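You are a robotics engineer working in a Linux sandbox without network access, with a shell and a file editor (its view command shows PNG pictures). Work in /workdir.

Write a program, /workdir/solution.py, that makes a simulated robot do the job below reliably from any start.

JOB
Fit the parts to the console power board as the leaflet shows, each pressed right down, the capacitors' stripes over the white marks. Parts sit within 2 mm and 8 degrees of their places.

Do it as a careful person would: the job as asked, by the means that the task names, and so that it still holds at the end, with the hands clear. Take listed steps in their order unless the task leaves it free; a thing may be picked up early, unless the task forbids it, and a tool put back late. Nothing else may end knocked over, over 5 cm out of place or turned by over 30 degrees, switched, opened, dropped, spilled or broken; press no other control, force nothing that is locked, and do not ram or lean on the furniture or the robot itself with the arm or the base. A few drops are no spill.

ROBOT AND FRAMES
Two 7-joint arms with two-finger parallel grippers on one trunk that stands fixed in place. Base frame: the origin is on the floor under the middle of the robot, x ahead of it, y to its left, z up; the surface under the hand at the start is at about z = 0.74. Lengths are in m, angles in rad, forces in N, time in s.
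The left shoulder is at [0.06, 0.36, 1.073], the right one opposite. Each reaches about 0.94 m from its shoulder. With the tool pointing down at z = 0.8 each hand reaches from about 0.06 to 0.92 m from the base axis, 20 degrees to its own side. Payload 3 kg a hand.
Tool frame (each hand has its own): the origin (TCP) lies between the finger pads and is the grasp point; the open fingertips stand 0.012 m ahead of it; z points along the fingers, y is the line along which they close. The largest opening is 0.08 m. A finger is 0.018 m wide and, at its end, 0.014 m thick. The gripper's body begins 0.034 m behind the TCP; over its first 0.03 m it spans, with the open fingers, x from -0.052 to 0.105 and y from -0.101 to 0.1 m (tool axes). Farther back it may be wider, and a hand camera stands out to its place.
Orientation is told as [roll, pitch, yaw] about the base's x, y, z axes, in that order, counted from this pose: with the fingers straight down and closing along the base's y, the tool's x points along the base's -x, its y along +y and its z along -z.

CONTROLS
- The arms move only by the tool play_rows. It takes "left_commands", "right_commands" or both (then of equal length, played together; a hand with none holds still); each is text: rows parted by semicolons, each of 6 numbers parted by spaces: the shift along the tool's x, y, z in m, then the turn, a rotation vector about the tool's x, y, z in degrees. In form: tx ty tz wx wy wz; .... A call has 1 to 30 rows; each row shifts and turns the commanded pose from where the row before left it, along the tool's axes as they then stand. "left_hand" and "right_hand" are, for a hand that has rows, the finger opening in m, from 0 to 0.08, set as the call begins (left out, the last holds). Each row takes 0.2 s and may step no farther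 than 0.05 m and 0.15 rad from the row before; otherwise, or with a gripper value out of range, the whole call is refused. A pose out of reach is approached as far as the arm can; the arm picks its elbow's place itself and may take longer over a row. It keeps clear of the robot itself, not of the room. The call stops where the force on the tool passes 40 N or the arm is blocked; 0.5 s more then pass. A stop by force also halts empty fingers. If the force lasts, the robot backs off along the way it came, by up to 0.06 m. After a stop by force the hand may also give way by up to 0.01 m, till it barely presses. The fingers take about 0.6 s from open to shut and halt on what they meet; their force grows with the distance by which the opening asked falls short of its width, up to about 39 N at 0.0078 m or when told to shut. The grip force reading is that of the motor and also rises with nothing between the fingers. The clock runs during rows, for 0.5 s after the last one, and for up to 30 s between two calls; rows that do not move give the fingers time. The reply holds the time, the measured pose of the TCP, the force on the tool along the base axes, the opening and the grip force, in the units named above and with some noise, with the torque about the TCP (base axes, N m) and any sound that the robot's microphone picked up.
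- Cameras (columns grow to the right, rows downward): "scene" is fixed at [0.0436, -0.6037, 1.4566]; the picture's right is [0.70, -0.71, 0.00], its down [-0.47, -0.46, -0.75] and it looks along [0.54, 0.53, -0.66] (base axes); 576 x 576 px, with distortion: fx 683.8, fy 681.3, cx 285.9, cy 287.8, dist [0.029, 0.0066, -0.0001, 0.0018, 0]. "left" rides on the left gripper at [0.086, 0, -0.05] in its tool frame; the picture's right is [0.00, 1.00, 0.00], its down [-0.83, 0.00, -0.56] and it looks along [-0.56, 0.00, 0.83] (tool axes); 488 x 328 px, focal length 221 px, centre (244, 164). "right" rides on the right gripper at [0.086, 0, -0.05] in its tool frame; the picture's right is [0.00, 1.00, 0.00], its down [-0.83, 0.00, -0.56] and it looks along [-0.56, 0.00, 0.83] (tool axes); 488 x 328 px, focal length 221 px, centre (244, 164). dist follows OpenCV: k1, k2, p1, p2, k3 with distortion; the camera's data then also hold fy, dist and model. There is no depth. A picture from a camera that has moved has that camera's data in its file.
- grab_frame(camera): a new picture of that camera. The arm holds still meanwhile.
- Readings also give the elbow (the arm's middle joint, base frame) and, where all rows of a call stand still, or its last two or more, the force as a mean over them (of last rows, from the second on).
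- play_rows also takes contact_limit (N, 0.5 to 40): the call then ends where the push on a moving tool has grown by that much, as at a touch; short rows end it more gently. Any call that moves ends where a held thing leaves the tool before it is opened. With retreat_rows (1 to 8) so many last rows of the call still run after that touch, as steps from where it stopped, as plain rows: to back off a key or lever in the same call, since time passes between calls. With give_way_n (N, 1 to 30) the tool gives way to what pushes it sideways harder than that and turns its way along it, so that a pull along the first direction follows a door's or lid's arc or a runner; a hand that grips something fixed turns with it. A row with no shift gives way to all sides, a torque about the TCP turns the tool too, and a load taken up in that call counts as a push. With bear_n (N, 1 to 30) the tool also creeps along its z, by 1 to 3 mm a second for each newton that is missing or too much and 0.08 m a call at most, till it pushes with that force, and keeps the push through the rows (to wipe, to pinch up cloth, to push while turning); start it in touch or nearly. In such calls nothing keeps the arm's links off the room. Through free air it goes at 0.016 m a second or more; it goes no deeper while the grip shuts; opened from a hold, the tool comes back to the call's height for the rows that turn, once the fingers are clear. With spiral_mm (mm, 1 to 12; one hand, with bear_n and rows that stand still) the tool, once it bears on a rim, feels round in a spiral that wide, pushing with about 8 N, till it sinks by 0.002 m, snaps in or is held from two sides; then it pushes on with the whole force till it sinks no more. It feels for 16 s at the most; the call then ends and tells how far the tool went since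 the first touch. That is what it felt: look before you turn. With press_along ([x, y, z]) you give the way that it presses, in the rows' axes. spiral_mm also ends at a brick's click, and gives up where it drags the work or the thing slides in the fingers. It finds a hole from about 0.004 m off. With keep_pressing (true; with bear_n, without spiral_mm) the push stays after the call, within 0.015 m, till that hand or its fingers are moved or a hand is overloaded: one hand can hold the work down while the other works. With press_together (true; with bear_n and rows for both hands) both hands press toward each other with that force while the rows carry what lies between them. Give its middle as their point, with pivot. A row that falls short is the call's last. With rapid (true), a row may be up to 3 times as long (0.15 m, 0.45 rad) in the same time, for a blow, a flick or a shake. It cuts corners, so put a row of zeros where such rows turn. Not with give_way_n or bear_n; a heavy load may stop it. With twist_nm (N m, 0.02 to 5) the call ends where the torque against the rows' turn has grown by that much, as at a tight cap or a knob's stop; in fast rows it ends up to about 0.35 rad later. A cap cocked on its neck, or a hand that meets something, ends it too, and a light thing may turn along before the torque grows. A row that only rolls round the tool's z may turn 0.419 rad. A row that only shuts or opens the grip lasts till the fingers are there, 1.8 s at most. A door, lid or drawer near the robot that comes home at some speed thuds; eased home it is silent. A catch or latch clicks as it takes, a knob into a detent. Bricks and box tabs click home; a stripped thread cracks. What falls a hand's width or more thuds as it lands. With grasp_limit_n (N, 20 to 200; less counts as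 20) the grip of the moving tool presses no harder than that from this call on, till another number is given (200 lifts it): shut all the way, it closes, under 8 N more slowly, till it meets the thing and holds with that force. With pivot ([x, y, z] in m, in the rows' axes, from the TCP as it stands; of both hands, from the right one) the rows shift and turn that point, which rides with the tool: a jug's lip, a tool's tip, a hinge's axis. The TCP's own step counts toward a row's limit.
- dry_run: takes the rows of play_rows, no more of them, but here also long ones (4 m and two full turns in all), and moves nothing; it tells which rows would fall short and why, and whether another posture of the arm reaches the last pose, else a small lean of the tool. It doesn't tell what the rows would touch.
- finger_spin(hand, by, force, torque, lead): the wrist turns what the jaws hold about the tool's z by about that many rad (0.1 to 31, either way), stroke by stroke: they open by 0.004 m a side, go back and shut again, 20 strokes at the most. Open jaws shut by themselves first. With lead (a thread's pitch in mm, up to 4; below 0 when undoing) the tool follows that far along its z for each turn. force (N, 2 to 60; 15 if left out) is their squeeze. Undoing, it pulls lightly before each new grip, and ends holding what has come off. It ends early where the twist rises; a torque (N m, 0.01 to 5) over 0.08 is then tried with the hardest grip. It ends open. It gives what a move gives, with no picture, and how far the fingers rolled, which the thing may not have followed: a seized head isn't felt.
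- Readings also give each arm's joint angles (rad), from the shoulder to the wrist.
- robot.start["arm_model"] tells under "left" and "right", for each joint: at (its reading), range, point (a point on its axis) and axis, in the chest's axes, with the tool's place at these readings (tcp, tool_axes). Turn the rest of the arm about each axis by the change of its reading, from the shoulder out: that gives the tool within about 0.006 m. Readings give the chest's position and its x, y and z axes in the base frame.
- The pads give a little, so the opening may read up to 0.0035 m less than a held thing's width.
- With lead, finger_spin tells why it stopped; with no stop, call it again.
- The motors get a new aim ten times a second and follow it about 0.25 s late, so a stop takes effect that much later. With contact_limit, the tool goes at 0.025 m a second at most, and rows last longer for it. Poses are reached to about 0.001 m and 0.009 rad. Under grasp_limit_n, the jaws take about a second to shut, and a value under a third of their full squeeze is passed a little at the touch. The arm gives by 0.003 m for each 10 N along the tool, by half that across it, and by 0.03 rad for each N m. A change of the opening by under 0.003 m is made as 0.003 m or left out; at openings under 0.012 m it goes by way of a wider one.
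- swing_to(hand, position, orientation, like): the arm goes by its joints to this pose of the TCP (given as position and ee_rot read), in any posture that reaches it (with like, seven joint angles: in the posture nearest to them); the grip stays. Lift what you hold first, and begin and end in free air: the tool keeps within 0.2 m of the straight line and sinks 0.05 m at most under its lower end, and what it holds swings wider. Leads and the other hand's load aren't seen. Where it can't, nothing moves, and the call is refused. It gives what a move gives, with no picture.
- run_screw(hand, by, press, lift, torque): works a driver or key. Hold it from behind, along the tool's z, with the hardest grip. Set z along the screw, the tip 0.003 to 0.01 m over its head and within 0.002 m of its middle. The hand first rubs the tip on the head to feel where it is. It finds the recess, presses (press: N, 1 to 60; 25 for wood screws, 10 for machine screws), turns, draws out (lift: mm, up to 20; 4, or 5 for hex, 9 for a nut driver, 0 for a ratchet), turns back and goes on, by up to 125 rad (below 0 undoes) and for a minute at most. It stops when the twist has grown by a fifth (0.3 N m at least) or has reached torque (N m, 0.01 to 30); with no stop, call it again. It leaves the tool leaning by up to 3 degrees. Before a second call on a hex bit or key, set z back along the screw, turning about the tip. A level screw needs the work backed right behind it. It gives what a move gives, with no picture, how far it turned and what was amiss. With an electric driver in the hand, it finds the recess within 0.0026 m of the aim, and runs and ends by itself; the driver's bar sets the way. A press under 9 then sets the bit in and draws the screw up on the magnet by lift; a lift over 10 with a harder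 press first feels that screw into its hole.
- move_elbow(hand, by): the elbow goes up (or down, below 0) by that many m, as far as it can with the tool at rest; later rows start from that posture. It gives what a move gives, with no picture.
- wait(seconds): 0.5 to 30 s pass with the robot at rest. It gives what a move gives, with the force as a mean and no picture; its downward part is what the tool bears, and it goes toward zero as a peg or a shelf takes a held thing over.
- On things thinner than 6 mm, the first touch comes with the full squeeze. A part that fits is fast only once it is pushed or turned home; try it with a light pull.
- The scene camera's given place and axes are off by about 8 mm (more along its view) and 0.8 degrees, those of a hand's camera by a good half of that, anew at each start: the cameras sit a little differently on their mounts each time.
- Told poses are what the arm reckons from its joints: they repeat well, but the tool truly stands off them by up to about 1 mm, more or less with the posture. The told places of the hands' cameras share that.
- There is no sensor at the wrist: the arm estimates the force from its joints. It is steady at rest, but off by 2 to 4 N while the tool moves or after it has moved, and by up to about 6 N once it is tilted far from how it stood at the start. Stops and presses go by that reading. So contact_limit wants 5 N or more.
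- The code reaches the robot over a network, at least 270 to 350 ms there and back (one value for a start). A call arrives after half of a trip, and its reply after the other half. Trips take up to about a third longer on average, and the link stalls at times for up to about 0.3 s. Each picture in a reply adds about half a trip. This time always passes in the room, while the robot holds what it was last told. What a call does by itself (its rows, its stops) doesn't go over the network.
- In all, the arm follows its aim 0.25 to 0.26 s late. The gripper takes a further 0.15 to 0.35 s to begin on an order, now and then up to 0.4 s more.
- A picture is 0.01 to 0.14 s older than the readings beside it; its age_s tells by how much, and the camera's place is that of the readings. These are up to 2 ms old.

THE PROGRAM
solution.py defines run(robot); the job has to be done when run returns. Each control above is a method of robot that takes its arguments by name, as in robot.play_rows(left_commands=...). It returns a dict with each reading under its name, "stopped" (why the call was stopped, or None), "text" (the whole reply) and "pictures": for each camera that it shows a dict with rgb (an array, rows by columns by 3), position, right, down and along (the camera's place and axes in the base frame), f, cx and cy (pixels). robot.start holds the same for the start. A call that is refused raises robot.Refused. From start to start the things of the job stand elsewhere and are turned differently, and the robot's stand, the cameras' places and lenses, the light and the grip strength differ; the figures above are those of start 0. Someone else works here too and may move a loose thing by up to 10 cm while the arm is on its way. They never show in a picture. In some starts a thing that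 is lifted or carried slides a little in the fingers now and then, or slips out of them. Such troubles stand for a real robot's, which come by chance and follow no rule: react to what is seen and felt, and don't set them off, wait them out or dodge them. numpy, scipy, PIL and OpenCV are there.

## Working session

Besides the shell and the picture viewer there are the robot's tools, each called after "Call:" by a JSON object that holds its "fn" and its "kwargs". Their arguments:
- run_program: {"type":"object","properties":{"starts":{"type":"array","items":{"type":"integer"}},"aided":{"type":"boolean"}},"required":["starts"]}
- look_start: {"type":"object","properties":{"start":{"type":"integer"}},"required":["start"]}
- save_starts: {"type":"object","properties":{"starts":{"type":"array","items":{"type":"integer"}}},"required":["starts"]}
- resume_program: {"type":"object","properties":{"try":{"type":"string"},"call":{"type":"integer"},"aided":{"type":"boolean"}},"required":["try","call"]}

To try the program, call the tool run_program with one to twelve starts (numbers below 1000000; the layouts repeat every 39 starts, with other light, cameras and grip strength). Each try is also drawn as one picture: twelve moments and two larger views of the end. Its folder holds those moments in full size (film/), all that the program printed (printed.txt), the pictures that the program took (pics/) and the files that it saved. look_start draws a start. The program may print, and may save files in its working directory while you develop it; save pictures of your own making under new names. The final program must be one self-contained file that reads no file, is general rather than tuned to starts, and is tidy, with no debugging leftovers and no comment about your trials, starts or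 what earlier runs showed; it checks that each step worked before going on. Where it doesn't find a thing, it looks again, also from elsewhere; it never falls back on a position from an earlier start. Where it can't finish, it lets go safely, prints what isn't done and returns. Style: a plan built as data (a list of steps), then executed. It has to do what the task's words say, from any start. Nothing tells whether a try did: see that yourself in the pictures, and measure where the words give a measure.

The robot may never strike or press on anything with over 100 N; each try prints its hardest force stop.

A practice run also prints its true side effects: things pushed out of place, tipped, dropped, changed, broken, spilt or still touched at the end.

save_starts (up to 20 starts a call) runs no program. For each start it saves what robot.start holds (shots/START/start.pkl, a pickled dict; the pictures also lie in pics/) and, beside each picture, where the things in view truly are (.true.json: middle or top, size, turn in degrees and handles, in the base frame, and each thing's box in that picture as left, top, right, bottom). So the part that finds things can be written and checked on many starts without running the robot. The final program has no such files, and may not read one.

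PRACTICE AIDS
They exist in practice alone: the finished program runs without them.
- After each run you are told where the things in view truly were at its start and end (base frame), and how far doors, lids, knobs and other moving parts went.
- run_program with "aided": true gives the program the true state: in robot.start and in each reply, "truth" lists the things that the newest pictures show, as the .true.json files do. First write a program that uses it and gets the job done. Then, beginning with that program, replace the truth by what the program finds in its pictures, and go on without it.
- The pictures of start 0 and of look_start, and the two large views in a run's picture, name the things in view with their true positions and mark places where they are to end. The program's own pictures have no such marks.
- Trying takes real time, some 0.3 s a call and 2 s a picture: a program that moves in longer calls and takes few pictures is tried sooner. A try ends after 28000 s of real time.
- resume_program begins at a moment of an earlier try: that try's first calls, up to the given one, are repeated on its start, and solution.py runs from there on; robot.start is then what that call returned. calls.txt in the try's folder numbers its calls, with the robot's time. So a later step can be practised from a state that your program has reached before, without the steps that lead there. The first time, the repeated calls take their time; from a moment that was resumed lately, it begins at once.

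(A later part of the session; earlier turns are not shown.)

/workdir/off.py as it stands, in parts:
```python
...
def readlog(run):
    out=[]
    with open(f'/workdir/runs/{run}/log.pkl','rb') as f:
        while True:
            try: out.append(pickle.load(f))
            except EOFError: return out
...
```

```bash
cd /workdir; cat src/80_work*
```

```text
# ----------------------------------------------------------------------- travelling and looking

# Views of the board for calibrating a camera: pitch and yaw of the tool, and distance.
CALIBRATION_VIEWS = ((0, 0, 0.21), (12, 70, 0.17), (5, 0, 0.14), (12, -70, 0.17), (25, 0, 0.19))
# Views that cover the table: camera place beside the tray's middle, pitch of the tool.
SURVEY_VIEWS = {
    "left": ((0.0, 0.0, 12), (-0.17, 0.0, 12), (-0.34, 0.02, 12), (-0.34, -0.13, 25), (-0.17, -0.13, 25)),
    "right": ((0.0, -0.13, 25), (0.17, -0.13, 25), (0.34, -0.13, 25), (0.34, 0.02, 12), (0.17, 0.0, 12)),
}
TABLE_REGION = ((0.0, 0.04), (0.456, 0.22))
FINGER_BIAS = np.array([0.9, 0.0, -0.1]) * MM


class Worker:
    """Moves the hands about the bench without touching anything, and keeps track of what is on it."""

    def __init__(self, robot):
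        self.rig = Rig(robot)
        self.arms = list(self.rig.arms.values())
        self.bench = None

    def route(self, arm, goal, opening=None):
        """A path to a pose that keeps clear of everything, or None."""
        start, body, other = arm.aim, arm.solids(), self.rig.other(arm)
        if opening is not None:
            body += finger_solids(max(opening, arm.opening), min(opening, arm.opening))
        groups = [other.solids().at(other.tool)] + ([self.bench.obstacles()] if self.bench else [])
        rooms = [np.clip(gaps(body, [start, goal], group).min() - 1 * MM, -5 * MM, 20 * MM) for group in groups]
        detours = [()]
        if self.bench:
            table, front = self.bench.tray[2, 3], self.bench.tray[0, 3] - 0.03
            for height in (table + 0.10, table + 0.17):
                up, down = (shifted(T, max(0.0, height - T[2, 3]) * Z) for T in (start, goal))
                back, forth = (shifted(T, min(0.0, front - T[0, 3]) * X) for T in (up, down))
                detours += [(down,), (up,), (up, down), (up, forth, down), (up, back, down), (up, back, forth, down)]
            out, lead = (T @ pose(-0.07 * Z) for T in (start, goal))
            hub = pose((max(0.5, front), 0.2 * arm.side, table + 0.22), pointing())
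            detours += [(out,), (lead,), (out, lead), (hub,), (hub, lead), (out, hub), (out, hub, lead), (up, hub, down)]
        tried = set()
        for share, corners in itertools.product((1.0, 0.4), detours):
            path, wrist, last = [], arm.joints[6], start
            for corner in (*corners, goal):
                if distance(last, corner) < 1e-6 and angle_between(last, corner) < 0.01:
                    continue
                fine = arm.sweep(last, wrist, corner, 0.012, 6)
                if any(gaps(body, fine, group).min() < min(room, share * room) for group, room in zip(groups, rooms)):
                    break
                path += [*arm.sweep(last, wrist, corner), corner]
                wrist, last = arm.wrist_middle, corner
            else:
                path = path[:-1] or [goal]
                outline = np.round(path, 3).tobytes()
                if outline not in tried and self.rig.can_follow(arm, path):
                    return path
                tried.add(outline)
        return None

    def go(self, arm, goal, opening=None):
        """Travel to a pose in free air; the other hand, if empty, first gets out of the way."""
        other = self.rig.other(arm)
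        if not other.load and (other.side * (other.tool[1, 3] - goal[1, 3]) < 0.36 or other.side * other.tool[1, 3] < 0.2):
            self.park(other)
        if not arm.load and abs(arm.joints[2]) > 1.1:
            self.park(arm)
        self.travel(arm, goal, opening)

    def park(self, arm):
        if distance(arm.tool, arm.park) > 0.02:
            self.travel(arm, arm.park, OPEN)
        self.rig.unwind(arm)

    def travel(self, arm, goal, opening=None):
        path = self.route(arm, goal, opening)
        if path is None:
            raise Trouble(f"no clear way for the {arm.hand} hand")
        self.rig.move(arm, path, opening)

    def look_from(self, arm, goal):
        """A picture from a pose, or None if the hand cannot get there."""
        if np.isinf(arm.strain_at(goal)):
            return None
        if self.bench and gaps(HAND_BODY + finger_solids(OPEN), goal, self.bench.obstacles())[0] < 12 * MM:
            return None
        try:
            self.go(arm, goal, OPEN)
        except Trouble as trouble:
            trace("  no view:", trouble)  # DBG
            return None
        return self.rig.look(arm)

    def look_around(self, arm, point, yaw, distances, count=2):
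        """Pictures of a point from different sides, as near to either side of this yaw as there is room."""
        views, yaws = [], []
        first = 1 if nearest_turn(yaw_and_lean(arm.aim)[0], yaw) > yaw else -1
        offsets = (55, -55, 30, -30, 90, -90, 0, 130, -130, 180)
        for viewer, away, offset in itertools.product((arm, self.rig.other(arm)), distances, offsets):
            angle = yaw + first * offset
            if len(views) < count and all(abs(nearest_turn(angle - taken, 0)) > 50 for taken in yaws):
                view = self.look_from(viewer, viewpoint(point, away, pointing(angle)))
                if view:
                    views.append(self.bench.backdrop(view))
                    yaws.append(angle)
        return views

    def survey(self, arm, yaw=0):
        """Pictures of this arm's half of the table."""
        views = [self.look_from(arm, viewpoint(apply(self.bench.tray, (u, v, 0.25)), 0, pointing(yaw, pitch)))
                 for u, v, pitch in SURVEY_VIEWS[arm.hand]]
        return [view for view in views if view]

    def find_board(self):
        """Search for the board, from one place after another."""
        for x, y in ((0.42, 0.0), (0.36, -0.2), (0.36, 0.2), (0.46, 0.0)):
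            arm = self.rig.arms["left" if y >= 0 else "right"]
            view = self.look_from(arm, pose((x, y, 1.0), pointing()))
            if view:
                board, score = search_board(view, 0.765)
                if score > 0.35 and (sighting := sight_board(view, board)):
                    position, x_axis = sighting[2][:3, 3], sighting[2][:3, 0]
                    return pose((*position[:2], board[2, 3]), frame(Z, x_axis))
        raise Trouble("the board is nowhere to be seen")

    def get_bearings(self):
        """Find the board, calibrate the cameras on it and map the table."""
        for arm in self.arms:
            self.rig.move(arm, straight(arm.aim, shifted(arm.aim, (min(0.0, 0.45 - arm.aim[0, 3]), 0, 0.02))))
        self.bench = Bench(self.find_board())
        board = self.bench.board
        close, wide = [], []
        for arm in self.arms:
            close += [self.look_from(arm, viewpoint(apply(board, (0, -0.01, 0)), away, pointing(yaw, pitch)))
                      for pitch, yaw, away in CALIBRATION_VIEWS]
            wide += self.survey(arm)
        self.take_stock([view for view in close if view], wide)

    def take_stock(self, close, wide):
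        board = self.bench.board
        sightings = [(view, *sighting[:2]) for view in close + wide[::3] if (sighting := sight_board(view, board))]
        for arm in self.arms:
            if sum(view.hand == arm.hand for view, _, _ in sightings) < 2:
                raise Trouble(f"the {arm.hand} camera did not make out the board")
            arm.card = mat_colour([view for view in close + wide if view.hand == arm.hand])
            _state["cards"][arm.hand] = arm.card  # DBG
        for view in close + wide:
            view.colours = balanced(view.rgb, self.rig.arms[view.hand].card, True)
        fingers, told = {}, {arm.hand: arm.eye for arm in self.arms}
        for _ in range(2):
            board, eyes, offsets = calibrate(sightings, board, told, fingers)
            fingers = fingers or {hand: grasp_point([view for view in close if view.hand == hand], eyes[hand]) for hand in HANDS}
        for arm in self.arms:
            arm.eye, arm.offset = eyes[arm.hand], offsets[arm.hand]
            arm.tool = arm.aim = shifted(arm.tool, arm.offset)
        for view in close + wide:
            view.tool = shifted(view.tool, offsets[view.hand])
            view.camera = view.tool @ eyes[view.hand]
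            view.hidden = finger_nearness(view, view.tool, view.opening)
        trace("board", board[:3, 3] * 1e3, np.degrees(to_vector(board)[3:]), len(sightings), [(to_vector(inverse(told[h]) @ eyes[h]) * 1e3, offsets[h] * 1e3) for h in HANDS])  # DBG
        self.bench = Bench(pose(board[:3, 3], frame(Z, board[:3, 0])))
        self.bench.locate_tray(wide)
        self.bench.locate_leaflet(wide)
        trace("tray", to_vector(inverse(board) @ self.bench.tray) * 1e3, "leaflet", to_vector(inverse(board) @ self.bench.leaflet) * 1e3)  # DBG
        self.bench.discover([self.bench.backdrop(view) for view in close + wide], *TABLE_REGION)


def grasp_point(views, eye):
    """Where a hand's fingers show its grasp point to be, in the frame of its camera."""
    seen = []
    for view in views:
        bare = replace(view, camera=eye, hidden=np.zeros_like(view.hidden))
        T, _ = fit_shape(finger_shape(view.opening), np.eye(4), [bare], (3, 3, 3, 0.01, 0.01, 0.01), stages=(2, 2, 1, 1, 0, 0))
        seen.append(apply(inverse(eye) @ T, -FINGER_BIAS))
    return np.median(seen, 0)
```

```bash
cd /workdir; cat src/85_fitter* src/99_run*
```

```text
# ------------------------------------------------------------------------- handling the parts

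TOUCH = 7.0                 # N, the least push that the arms tell from their own noise
PRESS = 25.0                # N, to push a part home
HOVER = 36 * MM             # of a part's underside over the board, before it goes down
MOST_MOVES = 10             # for one footprint


def in_hand(arm, view):
    """A view in the frame of the tool that holds a part, with that hand's fingers hiding what they cover."""
    hidden = view.hidden if view.hand == arm.hand else np.maximum(view.hidden, finger_nearness(view, arm.tool, arm.opening))
    return replace(view, camera=inverse(arm.tool) @ view.camera, hidden=hidden, ground=None)


def grip_freedom(load):
    """How a part may sit between two flat pads: options for fitting it in the tool frame."""
    spin = 15 if KINDS[load.name].round else 0.5
    return {"axes": frame(load.pose[:3, 2], np.cross(Y, load.pose[:3, 2])), "spread": (4, 2, 4, 0.5, 3, spin)}


def held_grasp(arm):
    return Grasp(inverse(arm.load.pose), round(arm.span + 0.8 * MM, 4), 1.0)


class Fitter(Worker):
    """Takes the parts from the table, turns them over between the hands and presses them into the board."""

    def fit(self, place):
        """Work towards one footprint, move by move, until its part is home."""
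        planner = Planner(self.bench, self.arms, place)
        for _ in range(MOST_MOVES):
            try:
                self.advance(planner)
            except Trouble as trouble:
                trace("TROUBLE", trouble)  # DBG
                self.recover()
            if place in self.bench.fitted:
                return
        raise Trouble(f"the {PLACES[place][0]} did not go into {place}")

    def advance(self, planner):
        """Make the move that the state of the hands calls for."""
        name = PLACES[planner.place][0]
        arm = next((arm for arm in self.arms if arm.load), None)
        if arm is None:
            parts = [part for part in self.bench.loose if part.name == name]
            return self.fetch(planner, parts) if parts else self.search(name)
        if arm.load.name == name:
            if seatings(self.bench, arm, planner.place, [held_grasp(arm)], 0.3 * MM):
                return self.insert(arm, planner.place)
            taker = self.rig.other(arm)
            cost, giving, taking = best_pair([held_grasp(arm)], planner.finals[taker.hand], 1.8 * MM)
            meeting = meeting_pose(self.bench, arm, giving, taker, taking) if cost < planner.detour else None
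            if meeting is not None:
                return self.hand_over(arm, meeting, taking, planner.finals[taker.hand])
        return self.set_down(arm, planner)

    def recover(self):
        """Get both hands up into free air."""
        for arm in self.arms:
            if gaps(arm.solids(), arm.tool, self.bench.obstacles())[0] < 10 * MM:
                self.rig.play(arm, straight(arm.aim, shifted(arm.aim, 0.05 * Z), 0.01))

    def search(self, name):
        """Look for a part: first round where one went missing, then all over the table."""
        bench, point, self.rig.lost_at = self.bench, self.rig.lost_at, None
        trace("search", name, point)  # DBG
        if point is not None:
            point = np.r_[point[:2], bench.tray[2, 3]]
            views = self.look_around(self.nearest_arm(point), point, 0, (0.24, 0.3), 3)
            bench.discover(views, apply(inverse(bench.tray), point)[:2], (0.16, 0.16))
        else:
            views = [bench.backdrop(view) for arm in self.arms for view in self.survey(arm)]
            bench.loose = []
            bench.discover(views, *TABLE_REGION)

    def nearest_arm(self, point):
        return self.rig.arms["left" if point[1] > 0 else "right"]

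    def fetch(self, planner, parts):
        """Have a close look at the handiest of these parts, then pick it up or make room for that."""
        (_, arm, grasp), part = min(((planner.choose(part), part) for part in parts), key=lambda option: option[0][0])
        point = part.middle
        yaw = yaw_and_lean(part.pose @ grasp.pose)[0] if grasp else 0
        views = self.look_around(arm or self.nearest_arm(point), point, yaw, (0.135, 0.18, 0.24))
        keep("review", views, before=part, bench=self.bench)  # DBG
        part = self.bench.review(views, part)
        if part is None:
            self.rig.lost_at = point
            raise Trouble("the part is not where it was")
        cost, arm, grasp = planner.choose(part)
        trace("fetch", planner.place, round(cost, 1), arm and arm.hand, grasp and (grasp.pose[:3, 3] * 1e3, grasp.pose[:3, 2], round(grasp.hold, 2), grasp.opening))  # DBG
        if grasp:
            self.pick(arm, part, grasp)
        else:
            self.push(part, planner)

    def pick(self, arm, part, grasp):
        rig, bench = self.rig, self.bench
        self.go(arm, part.pose @ grasp.pose @ pose(-APPROACH * Z), grasp.opening)
        view = bench.backdrop(rig.look(arm))
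        if bench.best_views([view], part.middle):
            fresh = fitted_part(part.name, part.pose, [view], spread=(3, 3, 0.3, 0.5, 0.5, 5), stages=(2, 1, 1, 0, 0))
            keep("hover", [view], before=part, after=fresh)  # DBG
            trace("  hover", (fresh.middle - part.middle) * 1e3, round(angle_between(fresh.pose, part.pose), 1), round(fresh.gain), round(fresh.share, 2))  # DBG
            if np.linalg.norm(fresh.middle - part.middle) > 4 * MM or fresh.share < 0.35 * part.share:
                raise Trouble("the part has moved")
            part.pose = fresh.pose
        goal = part.pose @ grasp.pose
        try:
            self.close_in(arm, goal)
            self.take_hold(arm, part, grasp)
        except Trouble:
            self.let_go(arm, grasp.opening)
            raise
        bench.loose.remove(part)
        rig.slide(arm, shifted(arm.aim, 0.055 * Z))

    def close_in(self, arm, goal):
        """Bring open fingers round a part, feeling for anything in their way."""
        self.rig.slide(arm, goal @ pose(-24 * MM * Z))
        self.rig.settle(arm, goal @ pose(-24 * MM * Z))
        reply = self.rig.play(arm, straight(arm.aim, goal, 0.005), contact_limit=TOUCH)
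        trace("  close in", to_vector(inverse(goal) @ arm.tool)[:3] * 1e3)  # DBG
        if reply["stopped"] and distance(arm.tool, goal) > 2.5 * MM:
            raise Trouble("the fingers met something on their way")
        if not reply["stopped"]:
            self.rig.settle(arm, goal)

    def take_hold(self, arm, part, grasp):
        """Shut the fingers and make sure that the part is between them."""
        self.rig.grip(arm, 0.0)
        trace("  grip", round(arm.opening * 1e3, 1), "of", grasp.width * 1e3)  # DBG
        if not 0.6 * grasp.width - 1 * MM < arm.opening < grasp.width + 3 * MM:
            raise Trouble("the fingers did not meet the part")
        x, _, z = (inverse(arm.tool) @ part.pose @ grasp.pose)[:3, 3]
        arm.load, arm.span = replace(part, pose=pose((x, 0, z)) @ inverse(grasp.pose)), arm.opening

    def let_go(self, arm, opening):
        """Open the fingers this far and draw them back."""
        arm.load = None
        self.rig.grip(arm, opening)
        self.rig.slide(arm, arm.aim @ pose(-APPROACH * Z))

    def measure(self, arm, before, views):
        """Bring what was known of a held part up to date from views in its holder's frame."""
        freedom = grip_freedom(before)
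        arm.load = best_way_round(fitted_part(before.name, before.pose, views, **freedom), before, views, **freedom)
        part = arm.load  # DBG
        trace("  measure", to_vector(part.pose @ inverse(before.pose))[3:] * 57.3, (part.middle - before.middle) * 1e3, round(part.gain), round(part.share, 2), round(part.pins, 2))  # DBG
        keep("measure", views, before=before, after=part, tool=arm.tool, opening=arm.opening, hand=arm.hand)  # DBG

    def hand_over(self, giver, meeting, taking, choices):
        """Pass a part to the other hand, which takes it from its top."""
        rig, taker = self.rig, self.rig.other(giver)
        self.go(giver, meeting @ inverse(giver.load.pose))
        ready = meeting @ taking.pose @ pose(-APPROACH * Z)
        asides = [ready @ pose((0, side * 0.045, -0.01)) for side in (1, -1)]
        room = gaps(HAND_BODY + finger_solids(OPEN), asides, giver.solids().at(giver.tool) + self.bench.obstacles(), 0.06)
        views = []
        for stop in (asides[np.argmax(room)], ready):
            self.travel(taker, stop, taking.opening)
            views.append(in_hand(giver, rig.look(taker, False)))
        self.measure(giver, giver.load, views)
        part_pose = giver.tool @ giver.load.pose
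        choices = [grasp for grasp in choices if angle_between(part_pose @ grasp.pose, taker.aim) < 50]
        _, _, taking = best_pair([held_grasp(giver)], within_reach(taker, choices, part_pose), 1.2 * MM)
        if taking is None:
            raise Trouble("the part sits otherwise in the fingers than was planned")
        goal = part_pose @ taking.pose
        trace("hand over", taking.pose[:3, 3] * 1e3, taking.pose[:3, 1], round(taking.hold, 2))  # DBG
        self.travel(taker, goal @ pose(-APPROACH * Z), taking.opening)
        try:
            self.close_in(taker, goal)
            self.take_hold(taker, replace(giver.load, pose=part_pose), taking)
        except Trouble:
            self.let_go(taker, taking.opening)
            raise
        self.let_go(giver, max(giver.span + 8 * MM, NARROWEST))

    def inspect(self, arm):
        """Show a held part to the other hand's camera from two sides, and from more while it is in doubt."""
        viewer, side, before = self.rig.other(arm), arm.side, arm.load
        point = apply(self.bench.tray, (0, -0.05, 0.125))
        stances = [turn(X, -50 * side) @ pointing(yaw * side) for yaw in (-40, 40, 140, 95)]
        stances = [pose(point - stance @ before.pose[:3, 3], stance) for stance in stances]
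        rotation, sight = turn(X, 52 * side) @ pointing(-75 * side), turn(X, 40 * side) @ -Z
        self.go(arm, stances[0])
        self.travel(viewer, pose(point - 0.115 * sight - rotation @ CAMERA_PLACE, rotation), OPEN)
        views = [in_hand(arm, self.rig.look(viewer, False))]
        for stance in stances[1:]:
            if (path := self.route(arm, stance)) is not None:
                self.rig.move(arm, path)
                views.append(in_hand(arm, self.rig.look(viewer, False)))
                self.measure(arm, before, views)
                if arm.load.lead >= SURE and arm.load.pins > 0.2:
                    return

    def has_slid(self, arm, view):
        """Whether the holder's own picture shows the part elsewhere in the fingers than it is thought to be."""
        own, corners = in_hand(arm, view), KINDS[arm.load.name].shape.corners
        part = fitted_part(arm.load.name, arm.load.pose, [own], stages=(2, 1, 1, 0, 0), **grip_freedom(arm.load))
        before, after = (own.project(apply(T, corners))[0] for T in (arm.load.pose, part.pose))
        shift = np.linalg.norm(np.mean(after - before, 0))
        keep("slide", [own], before=arm.load, after=part, tool=arm.tool)  # DBG
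        trace("  slide", round(shift, 1), (part.middle - arm.load.middle) * 1e3, to_vector(part.pose @ inverse(arm.load.pose))[3:] * 57.3, round(part.share, 2))  # DBG
        return shift > 4

    def insert(self, arm, place):
        """Set the held part on its footprint and press it home."""
        rig, bench = self.rig, self.bench
        self.inspect(arm)
        ways = seatings(bench, arm, place, [held_grasp(arm)], 0.3 * MM)
        if not ways:
            raise Trouble("the part sits otherwise in the fingers than was planned")
        grasp, seat = ways[0]
        self.go(arm, shifted(seat @ grasp.pose, HOVER * Z))
        view = rig.look(arm, False)
        if self.has_slid(arm, view):
            raise Trouble("the part has slid in the fingers")
        view = bench.backdrop(view)
        window = (0, 0, *view.hidden.shape[::-1])
        held = draw(KINDS[arm.load.name].shape, inverse(view.camera) @ arm.tool @ arm.load.pose, view.lens, window)[1]
        view.hidden = np.maximum(view.hidden, held)
        keep("footprint", [view], bench=bench, place=place)  # DBG
        seat = inverse(bench.board) @ seat
        if not bench.track_board(view):
            self.find_board_again(rig.other(arm))
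        seat = bench.board @ seat
        goal = seat @ grasp.pose
        rig.slide(arm, shifted(goal, 26 * MM * Z))
        rig.settle(arm, shifted(goal, 26 * MM * Z))
        if not rig.play(arm, straight(arm.aim, shifted(goal, 9 * MM * Z), 0.005), contact_limit=TOUCH)["stopped"]:
            rig.settle(arm, shifted(goal, 8.5 * MM * Z))
        trace("  above", (arm.tool[:3, 3] - goal[:3, 3]) * 1e3)  # DBG
        reply = rig.play(arm, [arm.aim] * 3, bear_n=PRESS, spiral_mm=4, press_along=list(-arm.aim[2, :3]))
        depth = arm.tool[2, 3] - goal[2, 3]
        trace("  pressed", (arm.tool[:3, 3] - goal[:3, 3]) * 1e3, arm.force)  # DBG
        if depth > 3 * MM and "snap" not in reply["text"]:
            rig.slide(arm, shifted(arm.aim, HOVER * Z))
            raise Trouble("the pins did not find their holes")
        self.let_go(arm, grasp.opening)
        bench.fitted.append(place)
        view = bench.backdrop(rig.look(arm))
        bench.track_board(view)
        keep("seated", [view], before=Part(PLACES[place][0], seat), bench=bench)  # DBG
        trace("FITTED", place)  # DBG

    def find_board_again(self, arm):
        trace("board lost")  # DBG

    def set_down(self, arm, planner):
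        """Lay the held part on a free patch of the mat, turned so that it is easy to take again."""
        bench, load = self.bench, arm.load
        body, obstacles = part_solids(load.name), bench.obstacles()
        spots = [apply(bench.tray, (u, v, 0)) for v in (-0.108, -0.05, 0.02) for u in np.arange(-0.29, 0.3, 0.029)]
        spots = [spot for spot in spots if gaps(solid(32, 32, (1, 60), round=True), pose(spot), obstacles)[0] > 0]
        spots.sort(key=lambda spot: abs(spot[1] - 0.08 * arm.side))
        options = []
        for spot, rotation in itertools.product(spots[:4], resting_grips(load)):
            lying = pose(rotation=rotation) @ load.pose
            lowest = body.at(lying).extent(Z)[0]
            goal = pose(spot - (*apply(lying, KINDS[load.name].middle)[:2], lowest), rotation)
            if gaps(HAND_BODY, goal, obstacles)[0] < 6 * MM or np.isinf(arm.strain_at(goal)):
                continue
            part = Part(load.name, goal @ load.pose)
            options.append((planner.choose(part)[0] if load.name == PLACES[planner.place][0] else 0, goal, part))
            if options[-1][0] < 1.5 or len(options) > 7:
                break
        if not options:
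            raise Trouble("there is no free place to lay the part")
        cost, goal, part = min(options, key=lambda option: option[0])
        trace("set down", round(cost, 1), apply(inverse(bench.tray), part.middle) * 1e3)  # DBG
        self.go(arm, shifted(goal, 0.04 * Z))
        self.rig.slide(arm, shifted(goal, 0.012 * Z))
        self.rig.play(arm, straight(arm.aim, goal, 0.004) + [goal], contact_limit=TOUCH)
        bench.loose.append(part)
        planner.detour += SET_DOWN_COST
        self.let_go(arm, min(arm.span + 16 * MM, OPEN))

    def push(self, part, planner):
        """Shove a part that the fingers cannot get round to a freer place."""
        _, arm, start, opening, shift = planner.push(part)
        if arm is None:
            raise Trouble(f"the {part.name} cannot be got at")
        trace("push", round(_, 1), arm.hand, shift * 1e3, yaw_and_lean(start), opening)  # DBG
        self.go(arm, start @ pose(-APPROACH * Z), opening)
        try:
            self.close_in(arm, start)
            goal = shifted(start, shift * (1 + 4 * MM / np.linalg.norm(shift)))
            self.rig.play(arm, straight(arm.aim, goal, 0.004), contact_limit=TOUCH + 3)
            part.pose = shifted(part.pose, shift + arm.tool[:3, 3] - goal[:3, 3])
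            self.rig.slide(arm, between(arm.aim, start, 0.1))
        finally:
            self.rig.slide(arm, arm.aim @ pose(-APPROACH * Z))


# ----------------------------------------------------------------------------------- the plan

PLAN = [
    ("get_bearings",),
    ("fit", "J2"), ("fit", "J1"),
    ("fit", "C1"), ("fit", "RV1"),
    ("fit", "D1"),
    ("fit", "L1"),
    ("fit", "T1"),
    ("fit", "C5"), ("fit", "C4"), ("fit", "C6"),
    ("fit", "Q1"),
    ("fit", "C2"), ("fit", "C3"),
]


def run(robot):
    fitter = Fitter(robot)
    for skill, *arguments in PLAN:
        try:
            getattr(fitter, skill)(*arguments)
        except Trouble as trouble:
            print(trouble)
            trace("GAVE UP", trouble)  # DBG
    for arm in fitter.arms:
        fitter.park(arm)
```

```bash
cd /workdir; cat ds.py t37.py tr.sh ed.py; ls runs; free -m; grep -h -A1 "pressed" runs/01[2-4]_*/trace.txt | grep -c pressed; grep -h -B1 "pressed" runs/01[34]_*/trace.txt | cut -c1-200 | head -90
```

```text
# kept views, recalibrated, with the truth
from off import *
import os
cv2.setNumThreads(1)
def told(r,h): return pose(r[h+'_position'],Rotation.from_euler('xyz',r[h+'_ee_rot']).as_matrix()@FINGERS_DOWN)
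def centre_of(name): return np.array([0,0,(KINDS[name].size[2]-7)/2])*MM
def samples(run,tags,upto=10**9,names=None):
    log=readlog(run); old=os.path.exists(f'/workdir/runs/{run}/cal.pkl')
    cal=pickle.load(open(f'/workdir/runs/{run}/cal.pkl','rb')) if old else None
    for tag,call,V,th in kept(run,tags):
        p=th.get('before')
        if call>upto or (names and p and p.name not in names): continue
        holder={'measure':th.get('hand'),'slide':V[0].hand if V else None}.get(tag)
        for v in V:
            r=next(x[2] for x in log[v.call::-1] if 'left_position' in x[2])
            tools={h:shifted(told(r,h),cal[h][1]) for h in HANDS} if old else None
            v.holder=(tools[holder] if old else v.tool@inverse(v.camera)@np.eye(4)) if holder else None
            if old:
                v.tool=tools[v.hand]; v.camera=v.tool@cal[v.hand][0]; v.hidden=finger_nearness(v,v.tool,v.opening)
                if holder:
                    v.hidden=np.maximum(v.hidden,finger_nearness(v,tools[holder],r[holder+'_opening'])); v.camera=inverse(tools[holder])@v.camera
                elif 'bench' in th: th['bench'].backdrop(v)
            elif holder: v.holder=th['tool']
        t=None
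        if p and V:
            F=(V[-1].holder if holder else np.eye(4))
            c=[x for x in V[-1].truth or [] if x['name']==p.name]
            if c:
                t=dict(min(c,key=lambda x:np.linalg.norm(x['centre']-apply(F@p.pose,centre_of(p.name))))); t['local']=apply(inverse(F),t['centre']); t['frame']=F
                if np.linalg.norm(t['local']-apply(p.pose,centre_of(p.name)))>0.03: t=None
        yield tag,call,V,th,t
# flips: merit of right vs flipped hypotheses, errors against the truth
from ds import *
from collections import defaultdict
core.trace=lambda *a:None
tags=sys.argv[1].split(','); dim=float(sys.argv[2]); S=defaultdict(list)
for run in sys.argv[3:] or ('014_start2','014_start3','014_start9'):
    seen=defaultdict(int)
    for tag,call,V,th,t in samples(run,tags,568 if run=='014_start9' else 10**9):
        if not t: continue
        b=th['before']; key=(b.name,tag,tuple(np.round(t['local']*200)))
        seen[key]+=1
        if seen[key]>2: continue
        for v in V: v.dim=dim
        o=grip_freedom(b) if tag in('measure','slide') else {}
        p=fitted_part(b.name,b.pose,V,**o)
        r=best_turned(p,[turn(X,180),turn(Y,180)],V,**o)
        e=lambda q:(apply(q.pose,centre_of(q.name))-t['local'])*1e3
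        if np.linalg.norm(e(r))<np.linalg.norm(e(p))-2: p,r=r,p
        W=t['frame']@p.pose; dy=nearest_turn(2*(np.degrees(np.arctan2(W[1,0],W[0,0]))-t['yaw']),0)/2 if t['tilt']<10 else np.nan
        S[b.name].append((run[-1],call,p,r,e(p),dy))
for name,L in S.items():
    E=np.array([l[4] for l in L]); print(name,len(L),'err mean',E.mean(0).round(1),'sd',E.std(0).round(1),'share',np.round(np.percentile([l[2].share for l in L],[0,50]),2),'dyaw',[round(l[5]) for l in L if l[5]==l[5]])
    print('     pins/rival pins/lead:',' '.join(f'{l[2].pins:.0f}/{l[3].pins:.0f}/{l[2].merit-l[3].merit:.0f}'+(f'({l[0]}:{l[1]})' if l[2].merit<l[3].merit else '') for l in L))
#!/bin/sh
# tr.sh RUN [from] [count]
grep -v -E "spot|^  |^$" /workdir/runs/$1/trace.txt | sed -e 's/np.float64//g; s/array//g; s/ cpu[0-9]*//; s/  */ /g' | awk -v f=${2:-0} '{split(substr($1,2),a," "); if (a[1]+0>=f) print}' | head -${3:-40} | cut -c1-170
def sub(fn, old, new):
    s=open('/workdir/src/'+fn).read()
    assert s.count(old)==1, (fn, s.count(old), old[:70])
    open('/workdir/src/'+fn,'w').write(s.replace(old,new))
def block(fn, start, end, new):
    """replace from the line containing start up to (not including) the line containing end"""
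    s=open('/workdir/src/'+fn).read()
    assert s.count(start)==1, (fn, s.count(start), start)
    i=s.index(start); i=s.rfind('\n',0,i)+1
    j=len(s) if end is None else s.rfind('\n',0,s.index(end,i+len(start)))+1
    open('/workdir/src/'+fn,'w').write(s[:i]+new+s[j:])
003_start6
004_start6
005_start1
005_start16
006_start6
007_start10
008_start0
008_start4
008_start6
008_start8
009_start0
009_start4
010_start0
010_start4
011_start0
011_start4
012_start4
013_start0
013_start1
014_start2
014_start3
014_start5
014_start9
               total        used        free      shared  buff/cache   available
Mem:            3984         307        3737          13         127        3677
Swap:              0           0           0
29
[131 207s cpu21]    reply: stopped in row 3 (right hand): it sank and bears again, or is held from two sides; the commanded pose is now t ['the right tool went since the first touch: [0.0, -0.0009, -0
[131 207s cpu21]   pressed [ 0.53 -0.57  0.35] [-0.4 -0.4  1.7]
--
[150 260s cpu32]    reply: stopped in row 3 (right hand): it sank and bears again, or is held from two sides; the commanded pose is now t ['the right tool went since the first touch: [-0.0019, -0.002,
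[150 260s cpu32]   pressed [-1.72 -2.31 -1.96] [ 1.2 -0.2  0.4]
--
[136 209s cpu23]    reply: stopped in row 3 (left hand): it sank and bears again, or is held from two sides; the commanded pose is now th ['the left tool went since the first touch: [0.0007, -0.0001, 
[136 209s cpu23]   pressed [ 1.34 -0.29  0.65] [-0.8  0.6  3.4]
--
[202 344s cpu27]    reply: stopped in row 3 (right hand): it sank and bears again, or is held from two sides; the commanded pose is now t ['the right tool went since the first touch: [-0.0008, -0.0003
[202 344s cpu27]   pressed [-0.89 -0.76  0.88] [-0.5 -1.5  5.2]
--
[489 894s cpu54]    reply: stopped in row 3 (right hand): it sank and bears again, or is held from two sides; the commanded pose is now t ['the right tool went since the first touch: [0.0003, -0.001, 
[489 894s cpu54]   pressed [ 1.38 -0.97  0.28] [ 0.  -1.2  3.9]
--
[549 998s cpu62]    reply: stopped in row 3 (right hand): it sank and bears again, or is held from two sides; the commanded pose is now t ['the right tool went since the first touch: [0.0, 0.0003, -0.
[549 998s cpu62]   pressed [ 0.09 -0.12 -0.78] [1.4 0.1 4. ]
--
[588 1064s cpu65]    reply: stopped in row 3 (right hand): it sank and bears again, or is held from two sides; the commanded pose is now t ['the right tool went since the first touch: [-0.0001, 0.0002
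[588 1064s cpu65]   pressed [ 0.02  0.87 -0.19] [ 3.1 -1.8 -1. ]
--
[947 1775s cpu100]    reply: stopped in row 3 (left hand): it sank and bears again, or is held from two sides; the commanded pose is now th ['the left tool went since the first touch: [0.001, -0.0002,
[947 1775s cpu100]   pressed [ 1.54 -0.55  0.68] [0.2 0.6 2.9]
--
[1225 2309s cpu141]   above [ 0.71 -0.41  8.71]
[1226 2326s cpu141]   pressed [-0.79 -0.31  7.51] [-2.5 -1.5 11.7]
--
[1271 2396s cpu143]   above [0.34 0.03 8.81]
[1272 2414s cpu143]   pressed [-2.06  0.13  7.61] [ 1.1 -0.3 10. ]
--
[246 440s cpu49]    reply: stopped in row 3 (right hand): it sank and bears again, or is held from two sides; the commanded pose is now t ['the right tool went since the first touch: [-0.0004, 0.0, -0
[246 440s cpu49]   pressed [-1.75  0.86  0.79] [-0.3 -3.4  4.8]
--
[551 1000s cpu101]    reply: stopped in row 3 (right hand): it sank and bears again, or is held from two sides; the commanded pose is now t ['the right tool went since the first touch: [0.0019, 0.0004
[551 1000s cpu101]   pressed [2.15 0.44 0.62] [-1.9 -1.5  5.3]
--
[610 1105s cpu104]    reply: stopped in row 3 (left hand): it sank and bears again, or is held from two sides; the commanded pose is now th ['the left tool went since the first touch: [-0.0001, 0.0006
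[610 1105s cpu104]   pressed [0.7  1.07 2.02] [1.3 1.4 2.1]
--
[698 1303s cpu113]    reply: stopped in row 3 (right hand): it sank and bears again, or is held from two sides; the commanded pose is now t ['the right tool went since the first touch: [-0.0003, -0.00
[698 1303s cpu113]   pressed [-0.79 -0.97  1.73] [-1.4 -2.7  4.3]
--
[915 1757s cpu156]   above [ 0.95 -0.1   9.24]
[916 1773s cpu156]   pressed [ 3.45 10.1   7.94] [-2.6 -3.2  9.9]
--
[937 1824s cpu157]    reply: stopped in row 3 (left hand): it sank and bears again, or is held from two sides; the commanded pose is now th ['the left tool went since the first touch: [-0.0036, 0.0, -
[937 1824s cpu157]   pressed [-3.42 -0.43  7.86] [-0.1  1.5  6. ]
--
[955 1855s cpu157]   above [-0.42 -0.91  9.74]
[956 1872s cpu157]   pressed [-2.02 -4.31  5.94] [ 4.3 -4.7  6.3]
--
[984 1928s cpu159]   above [ 0.   -0.48  9.19]
[985 1945s cpu159]   pressed [-0.1  -1.28  7.19] [ 2.2  1.6 11. ]
--
[1147 2232s cpu166]    reply: stopped in row 3 (left hand): it sank and bears again, or is held from two sides; the commanded pose is now th ['the left tool went since the first touch: [-0.0002, -0.00
[1147 2232s cpu166]   pressed [ 0.75 -0.13  0.71] [-0.3 -0.4  1.9]
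--
[1203 2352s cpu170]    reply: stopped in row 3 (right hand): it sank and bears again, or is held from two sides; the commanded pose is now t ['the right tool went since the first touch: [0.0001, -0.00
[1203 2352s cpu170]   pressed [-0.1  -0.84  2.3 ] [-0.9  0.8  4.4]
--
[1306 2564s cpu187]    reply: stopped in row 3 (left hand): it sank and bears again, or is held from two sides; the commanded pose is now th ['the left tool went since the first touch: [0.0004, 0.0002
[1306 2564s cpu187]   pressed [0.49 0.39 0.18] [-0.5  2.   0.8]
--
[1407 2764s cpu198]    reply: stopped in row 3 (left hand): it sank and bears again, or is held from two sides; the commanded pose is now th ['the left tool went since the first touch: [0.0011, -0.000
[1407 2764s cpu198]   pressed [ 1.42 -0.18  0.61] [-0.2 -0.1  1.7]
--
[127 190s cpu23]    reply: stopped in row 3 (left hand): it sank and bears again, or is held from two sides; the commanded pose is now th ['the left tool went since the first touch: [0.0008, 0.0002, -
[127 190s cpu23]   pressed [ 0.82 -0.13  0.75] [-0.4 -2.7  2.2]
--
[252 403s cpu29]    reply: stopped in row 3 (left hand): it sank and bears again, or is held from two sides; the commanded pose is now th ['the left tool went since the first touch: [-0.0002, 0.0005, 
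[252 403s cpu29]   pressed [-0.03  0.48  0.47] [ 0.1 -2.9  3. ]
--
[721 1297s cpu104]   above [ 1.07 -0.77 18.22]
[722 1314s cpu104]   pressed [ 1.47  0.53 18.12] [0.1 4.4 8.4]
--
[740 1341s cpu104]   above [ 0.6   0.15 18.3 ]
[741 1359s cpu104]   pressed [ 0.6   1.75 18.3 ] [-0.9  0.7  8.7]
--
[758 1385s cpu105]   above [ 0.04  0.38 18.2 ]
[759 1402s cpu105]   pressed [-0.26  1.68 18.  ] [-1.9  1.3  9.1]
--
[777 1429s cpu105]   above [ 0.44  0.07 18.49]
[778 1447s cpu105]   pressed [-0.06  1.17 17.99] [-2.  -0.1  7. ]
--
[796 1474s cpu105]   above [ 0.01 -0.6  17.86]
[797 1491s cpu105]   pressed [-0.19  1.3  18.16] [-1.7 -1.3  8. ]
```

```bash
cd /workdir; cat off.py; python3 - <<'E'
from off import *
for run in ('014_start2','014_start3'):
    log=readlog(run)
    for i,(n,a,r) in enumerate(log):
        if 'spiral_mm' in a:
            t=r['text']; print(run,i,str(r['stopped'])[27:75],'|',[l for l in t.split('\n') if 'heard' in l or 'went' in l])
print(log[937][2]['text'])
E
```

```text
import pickle, time, sys
from core import *
import core
np.set_printoptions(precision=2,suppress=True,linewidth=170)
def mkview(c,r):
    p=r['pictures'][c]; rd=r['read']
    R=np.column_stack([p['right'],p['down'],p['along']]); u,_,vt=np.linalg.svd(R)
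    told=pose(p['position'],u@vt)
    tool=pose(rd[c+'_position'],Rotation.from_euler('xyz',rd[c+'_ee_rot']).as_matrix()@FINGERS_DOWN)
    return View(c,p['rgb'],np.array([p['f'],p['cx'],p['cy']]),told,tool,rd[c+'_opening'])
def load(run):
    L=pickle.load(open(f'/workdir/runs/{run}/log.pkl','rb'))
    return [(t,mkview(c,r),r) for t,c,r in L if c!='scene']
def calib(L,verbose=False):
    V=[v for t,v,r in L if t=='board']
    t0=time.time(); board,sc=search_board(V[0],0.765)
    if verbose: print('search',board[:3,3]*1e3,np.degrees(np.arctan2(board[1,0],board[0,0])),sc,time.time()-t0)
    S=[]
    for v in V:
        s=sight_board(v,board)
        if s: S.append((v,s[0],s[1]))
        if verbose: print(v.hand,s and (len(s[0]),s[2][:3,3]*1e3,np.std(v.project(apply(s[2],s[0]))[0]-s[1]).round(2)))
    if verbose: print(time.time()-t0)
    board,m=calibrate(S,board)
    for t,v,r in L: v.camera=v.told@m[v.hand]
    for h in HANDS:
        if any(v.hand==h for v in V):
            card=mat_colour([v for v in V if v.hand==h])
            for t,v,r in L:
                if v.hand==h: v.colours=balanced(v.rgb,card,True)
    if verbose: print('board',board[:3,3]*1e3,np.degrees(to_vector(board)[3:]),{h:to_vector(x)*[1e3,1e3,1e3,57.3,57.3,57.3] for h,x in m.items()},time.time()-t0)
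    return board,m,S
def overlay(v,items,centre,half=50,sc=4,plain=False):
    u=np.round(v.project(centre)[0]).astype(int); x0,y0=u[0]-half,u[1]-half
    M=np.array([[sc,0,(0.5-x0)*sc-0.5],[0,sc,(0.5-y0)*sc-0.5]],float)
    im=cv2.warpAffine(v.rgb,M,(2*half*sc,2*half*sc),flags=cv2.INTER_CUBIC)
    im=(255*(im/255.)**0.7).astype(np.uint8)[...,::-1].copy()
    if not plain:
      for shape,T in items:
        lab,_=draw(shape,inverse(v.camera)@T,v.lens,(x0,y0,2*half,2*half),sc)
        e=(lab!=np.roll(lab,1,0))|(lab!=np.roll(lab,1,1))
        im[e]=(0.35*im[e]+0.65*np.array((255,0,255))).astype(np.uint8)
    return cv2.rotate(im,cv2.ROTATE_180)
def sheet(ims,n,name='v/a.png'):
    ims=list(ims)
    while len(ims)%n: ims.append(np.zeros_like(ims[0]))
    cv2.imwrite('/workdir/'+name,np.vstack([np.hstack(ims[i:i+n]) for i in range(0,len(ims),n)]))
def readlog(run):
    out=[]
    with open(f'/workdir/runs/{run}/log.pkl','rb') as f:
        while True:
            try: out.append(pickle.load(f))
            except EOFError: return out
def unpack(r):
    r=dict(r); r['pictures']={c:{**p,'rgb':cv2.imdecode(p['rgb'],1)} for c,p in r.get('pictures',{}).items()}
    return r
class Replay:
    class Refused(Exception): pass
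    def __init__(s,run,strict=True):
        s.log=readlog(run); s.start=unpack(s.log[0][2]); s.i=0; s.strict=strict
    def __getattr__(s,name):
        def call(**a):
            s.i+=1
            if s.i>=len(s.log): raise KeyboardInterrupt('end of log')
            n,b,r=s.log[s.i]
            if n!=name or (s.strict and a!=b): raise KeyboardInterrupt(f'diverged at {s.i}: {n} {str(b)[:100]} / {name} {str(a)[:100]}')
            if 'refused' in r: raise s.Refused(r['refused'])
            return unpack(r)
        return call
def views_of(run):
    out=[];last=None
    for i,(n,a,r) in enumerate(readlog(run)):
        if n=='grab_frame':
            v=mkview(a['camera'],{**unpack(r),'read':last}); v.call=i; out.append(v)
        elif 'left_position' in r: last=r
    return out
def truth_of(run):
    D={}
    for n,a,r in readlog(run):
        for t in r.get('truth',[]):
            old=[k for k in D if k[0]==t['name'] and np.linalg.norm(np.subtract(k[1],t['centre']))<0.015]
            for k in old: del D[k]
            D[t['name'],tuple(t['centre'])]=t
    return list(D.values())
import zlib
def kept(run,tags=None):
    log=readlog(run); out=[]
    with open(f'/workdir/runs/{run}/keep.pkl','rb') as f:
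        while True:
            try: tag,call,slim,things=pickle.loads(zlib.decompress(pickle.load(f)))
            except EOFError: return out
            if tags and tag not in tags: continue
            V=[]
            for d in slim:
                c,card,even=d.pop('call'),d.pop('card'),d.pop('even'); d.pop('told',0)
                v=View(**d); v.rgb=cv2.imdecode(log[c][2]['pictures'][v.hand]['rgb'],1); v.hidden=v.hidden.astype(np.float32)
                v.colours=balanced(v.rgb,card,even); v.call=c; v.card=card; v.truth=log[c][2].get('truth'); V.append(v)
            for k,t in things.items():
                if isinstance(t,dict) and 'name' in t: things[k]=Part(**t)
                elif isinstance(t,dict) and 'board' in t:
                    B=Bench(t['board']); vars(B).update(t); B.loose=[Part(**p) for p in t['loose']]; things[k]=B
            out.append((tag,call,V,things))
014_start2 136 ): it sank and bears again, or is held from two  | ['the left tool went since the first touch: [0.0007, -0.0001, -0.0058]', 'heard: snap']
014_start2 202 d): it sank and bears again, or is held from two | ['the right tool went since the first touch: [-0.0008, -0.0003, -0.0054]', 'heard: snap']
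014_start2 489 d): it sank and bears again, or is held from two | ['the right tool went since the first touch: [0.0003, -0.001, -0.006]', 'heard: snap']
014_start2 549 d): it sank and bears again, or is held from two | ['the right tool went since the first touch: [0.0, 0.0003, -0.006]', 'heard: snap']
014_start2 588 d): it sank and bears again, or is held from two | ['the right tool went since the first touch: [-0.0001, 0.0002, -0.0073]', 'heard: snap']
014_start2 947 ): it sank and bears again, or is held from two  | ['the left tool went since the first touch: [0.001, -0.0002, -0.0071]', 'heard: snap']
014_start2 1226  | ['the left tool went since the first touch: [-0.0017, -0.0002, -0.0011]']
014_start2 1272  | ['the left tool went since the first touch: [-0.0018, 0.0005, -0.0011]']
014_start3 246 d): it sank and bears again, or is held from two | ['the right tool went since the first touch: [-0.0004, 0.0, -0.0055]', 'heard: snap']
014_start3 551 d): it sank and bears again, or is held from two | ['the right tool went since the first touch: [0.0019, 0.0004, -0.0071]', 'heard: snap']
014_start3 610 ): it sank and bears again, or is held from two  | ['the left tool went since the first touch: [-0.0001, 0.0006, -0.0077]', 'heard: snap']
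014_start3 698 d): it sank and bears again, or is held from two | ['the right tool went since the first touch: [-0.0003, -0.0005, -0.008]', 'heard: snap']
014_start3 916  | ['the left tool went since the first touch: [0.0022, 0.0101, -0.0014]']
014_start3 937 ): it sank and bears again, or is held from two  | ['the left tool went since the first touch: [-0.0036, 0.0, -0.002]']
014_start3 956  | ['the left tool went since the first touch: [-0.002, -0.0035, -0.0038]']
014_start3 985  | ['the left tool went since the first touch: [-0.0003, -0.0012, -0.0019]']
014_start3 1147 ): it sank and bears again, or is held from two  | ['the left tool went since the first touch: [-0.0002, -0.0003, -0.0087]', 'heard: snap']
014_start3 1203 d): it sank and bears again, or is held from two | ['the right tool went since the first touch: [0.0001, -0.0006, -0.0076]', 'heard: snap']
014_start3 1306 ): it sank and bears again, or is held from two  | ['the left tool went since the first touch: [0.0004, 0.0002, -0.0064]', 'heard: snap']
014_start3 1407 ): it sank and bears again, or is held from two  | ['the left tool went since the first touch: [0.0011, -0.0004, -0.0054]', 'heard: snap']
time: 1823.9
left_position: [0.546, -0.1586, 0.7986]
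left_ee_rot: [-0.068, -0.17, 0.424]
left_contact_force: [-0.1, 1.5, 6.0]
left_mean force: [0.69, 1.29, 10.41]
left_torque: [0.35, 0.05, 0.06]
left_opening: 0.0148
left_finger_force: 42.6
left_joint angles: [1.068, 0.836, -0.264, 1.618, 0.084, 0.599, 1.251]
left_elbow: [0.2172, 0.118, 1.2259]
right_position: [0.4991, -0.4513, 1.0088]
right_ee_rot: [0.005, -0.002, 0.002]
right_contact_force: [-0.2, -3.1, 3.1]
right_mean force: [-0.35, -3.17, 3.48]
right_torque: [0.31, 0.09, 0.24]
right_opening: 0.0802
right_finger_force: 0.0
right_joint angles: [-0.269, -0.216, 0.061, 2.484, 0.024, 0.871, -0.227]
right_elbow: [0.074, -0.3589, 1.3989]
left joints allow a turn about the tool's z of: [5.411, -1.222]
the left tool went since the first touch: [-0.0036, 0.0, -0.002]
chest position: [0.0, -0.0, 1.0729]
chest axes: [[1.0, 0.0, 0.0], [0.0, 1.0, 0.0], [0.0, 0.0, 1.0]]
stopped in row 3 (left hand): it sank and bears again, or is held from two sides; the commanded pose is now the measured one
```

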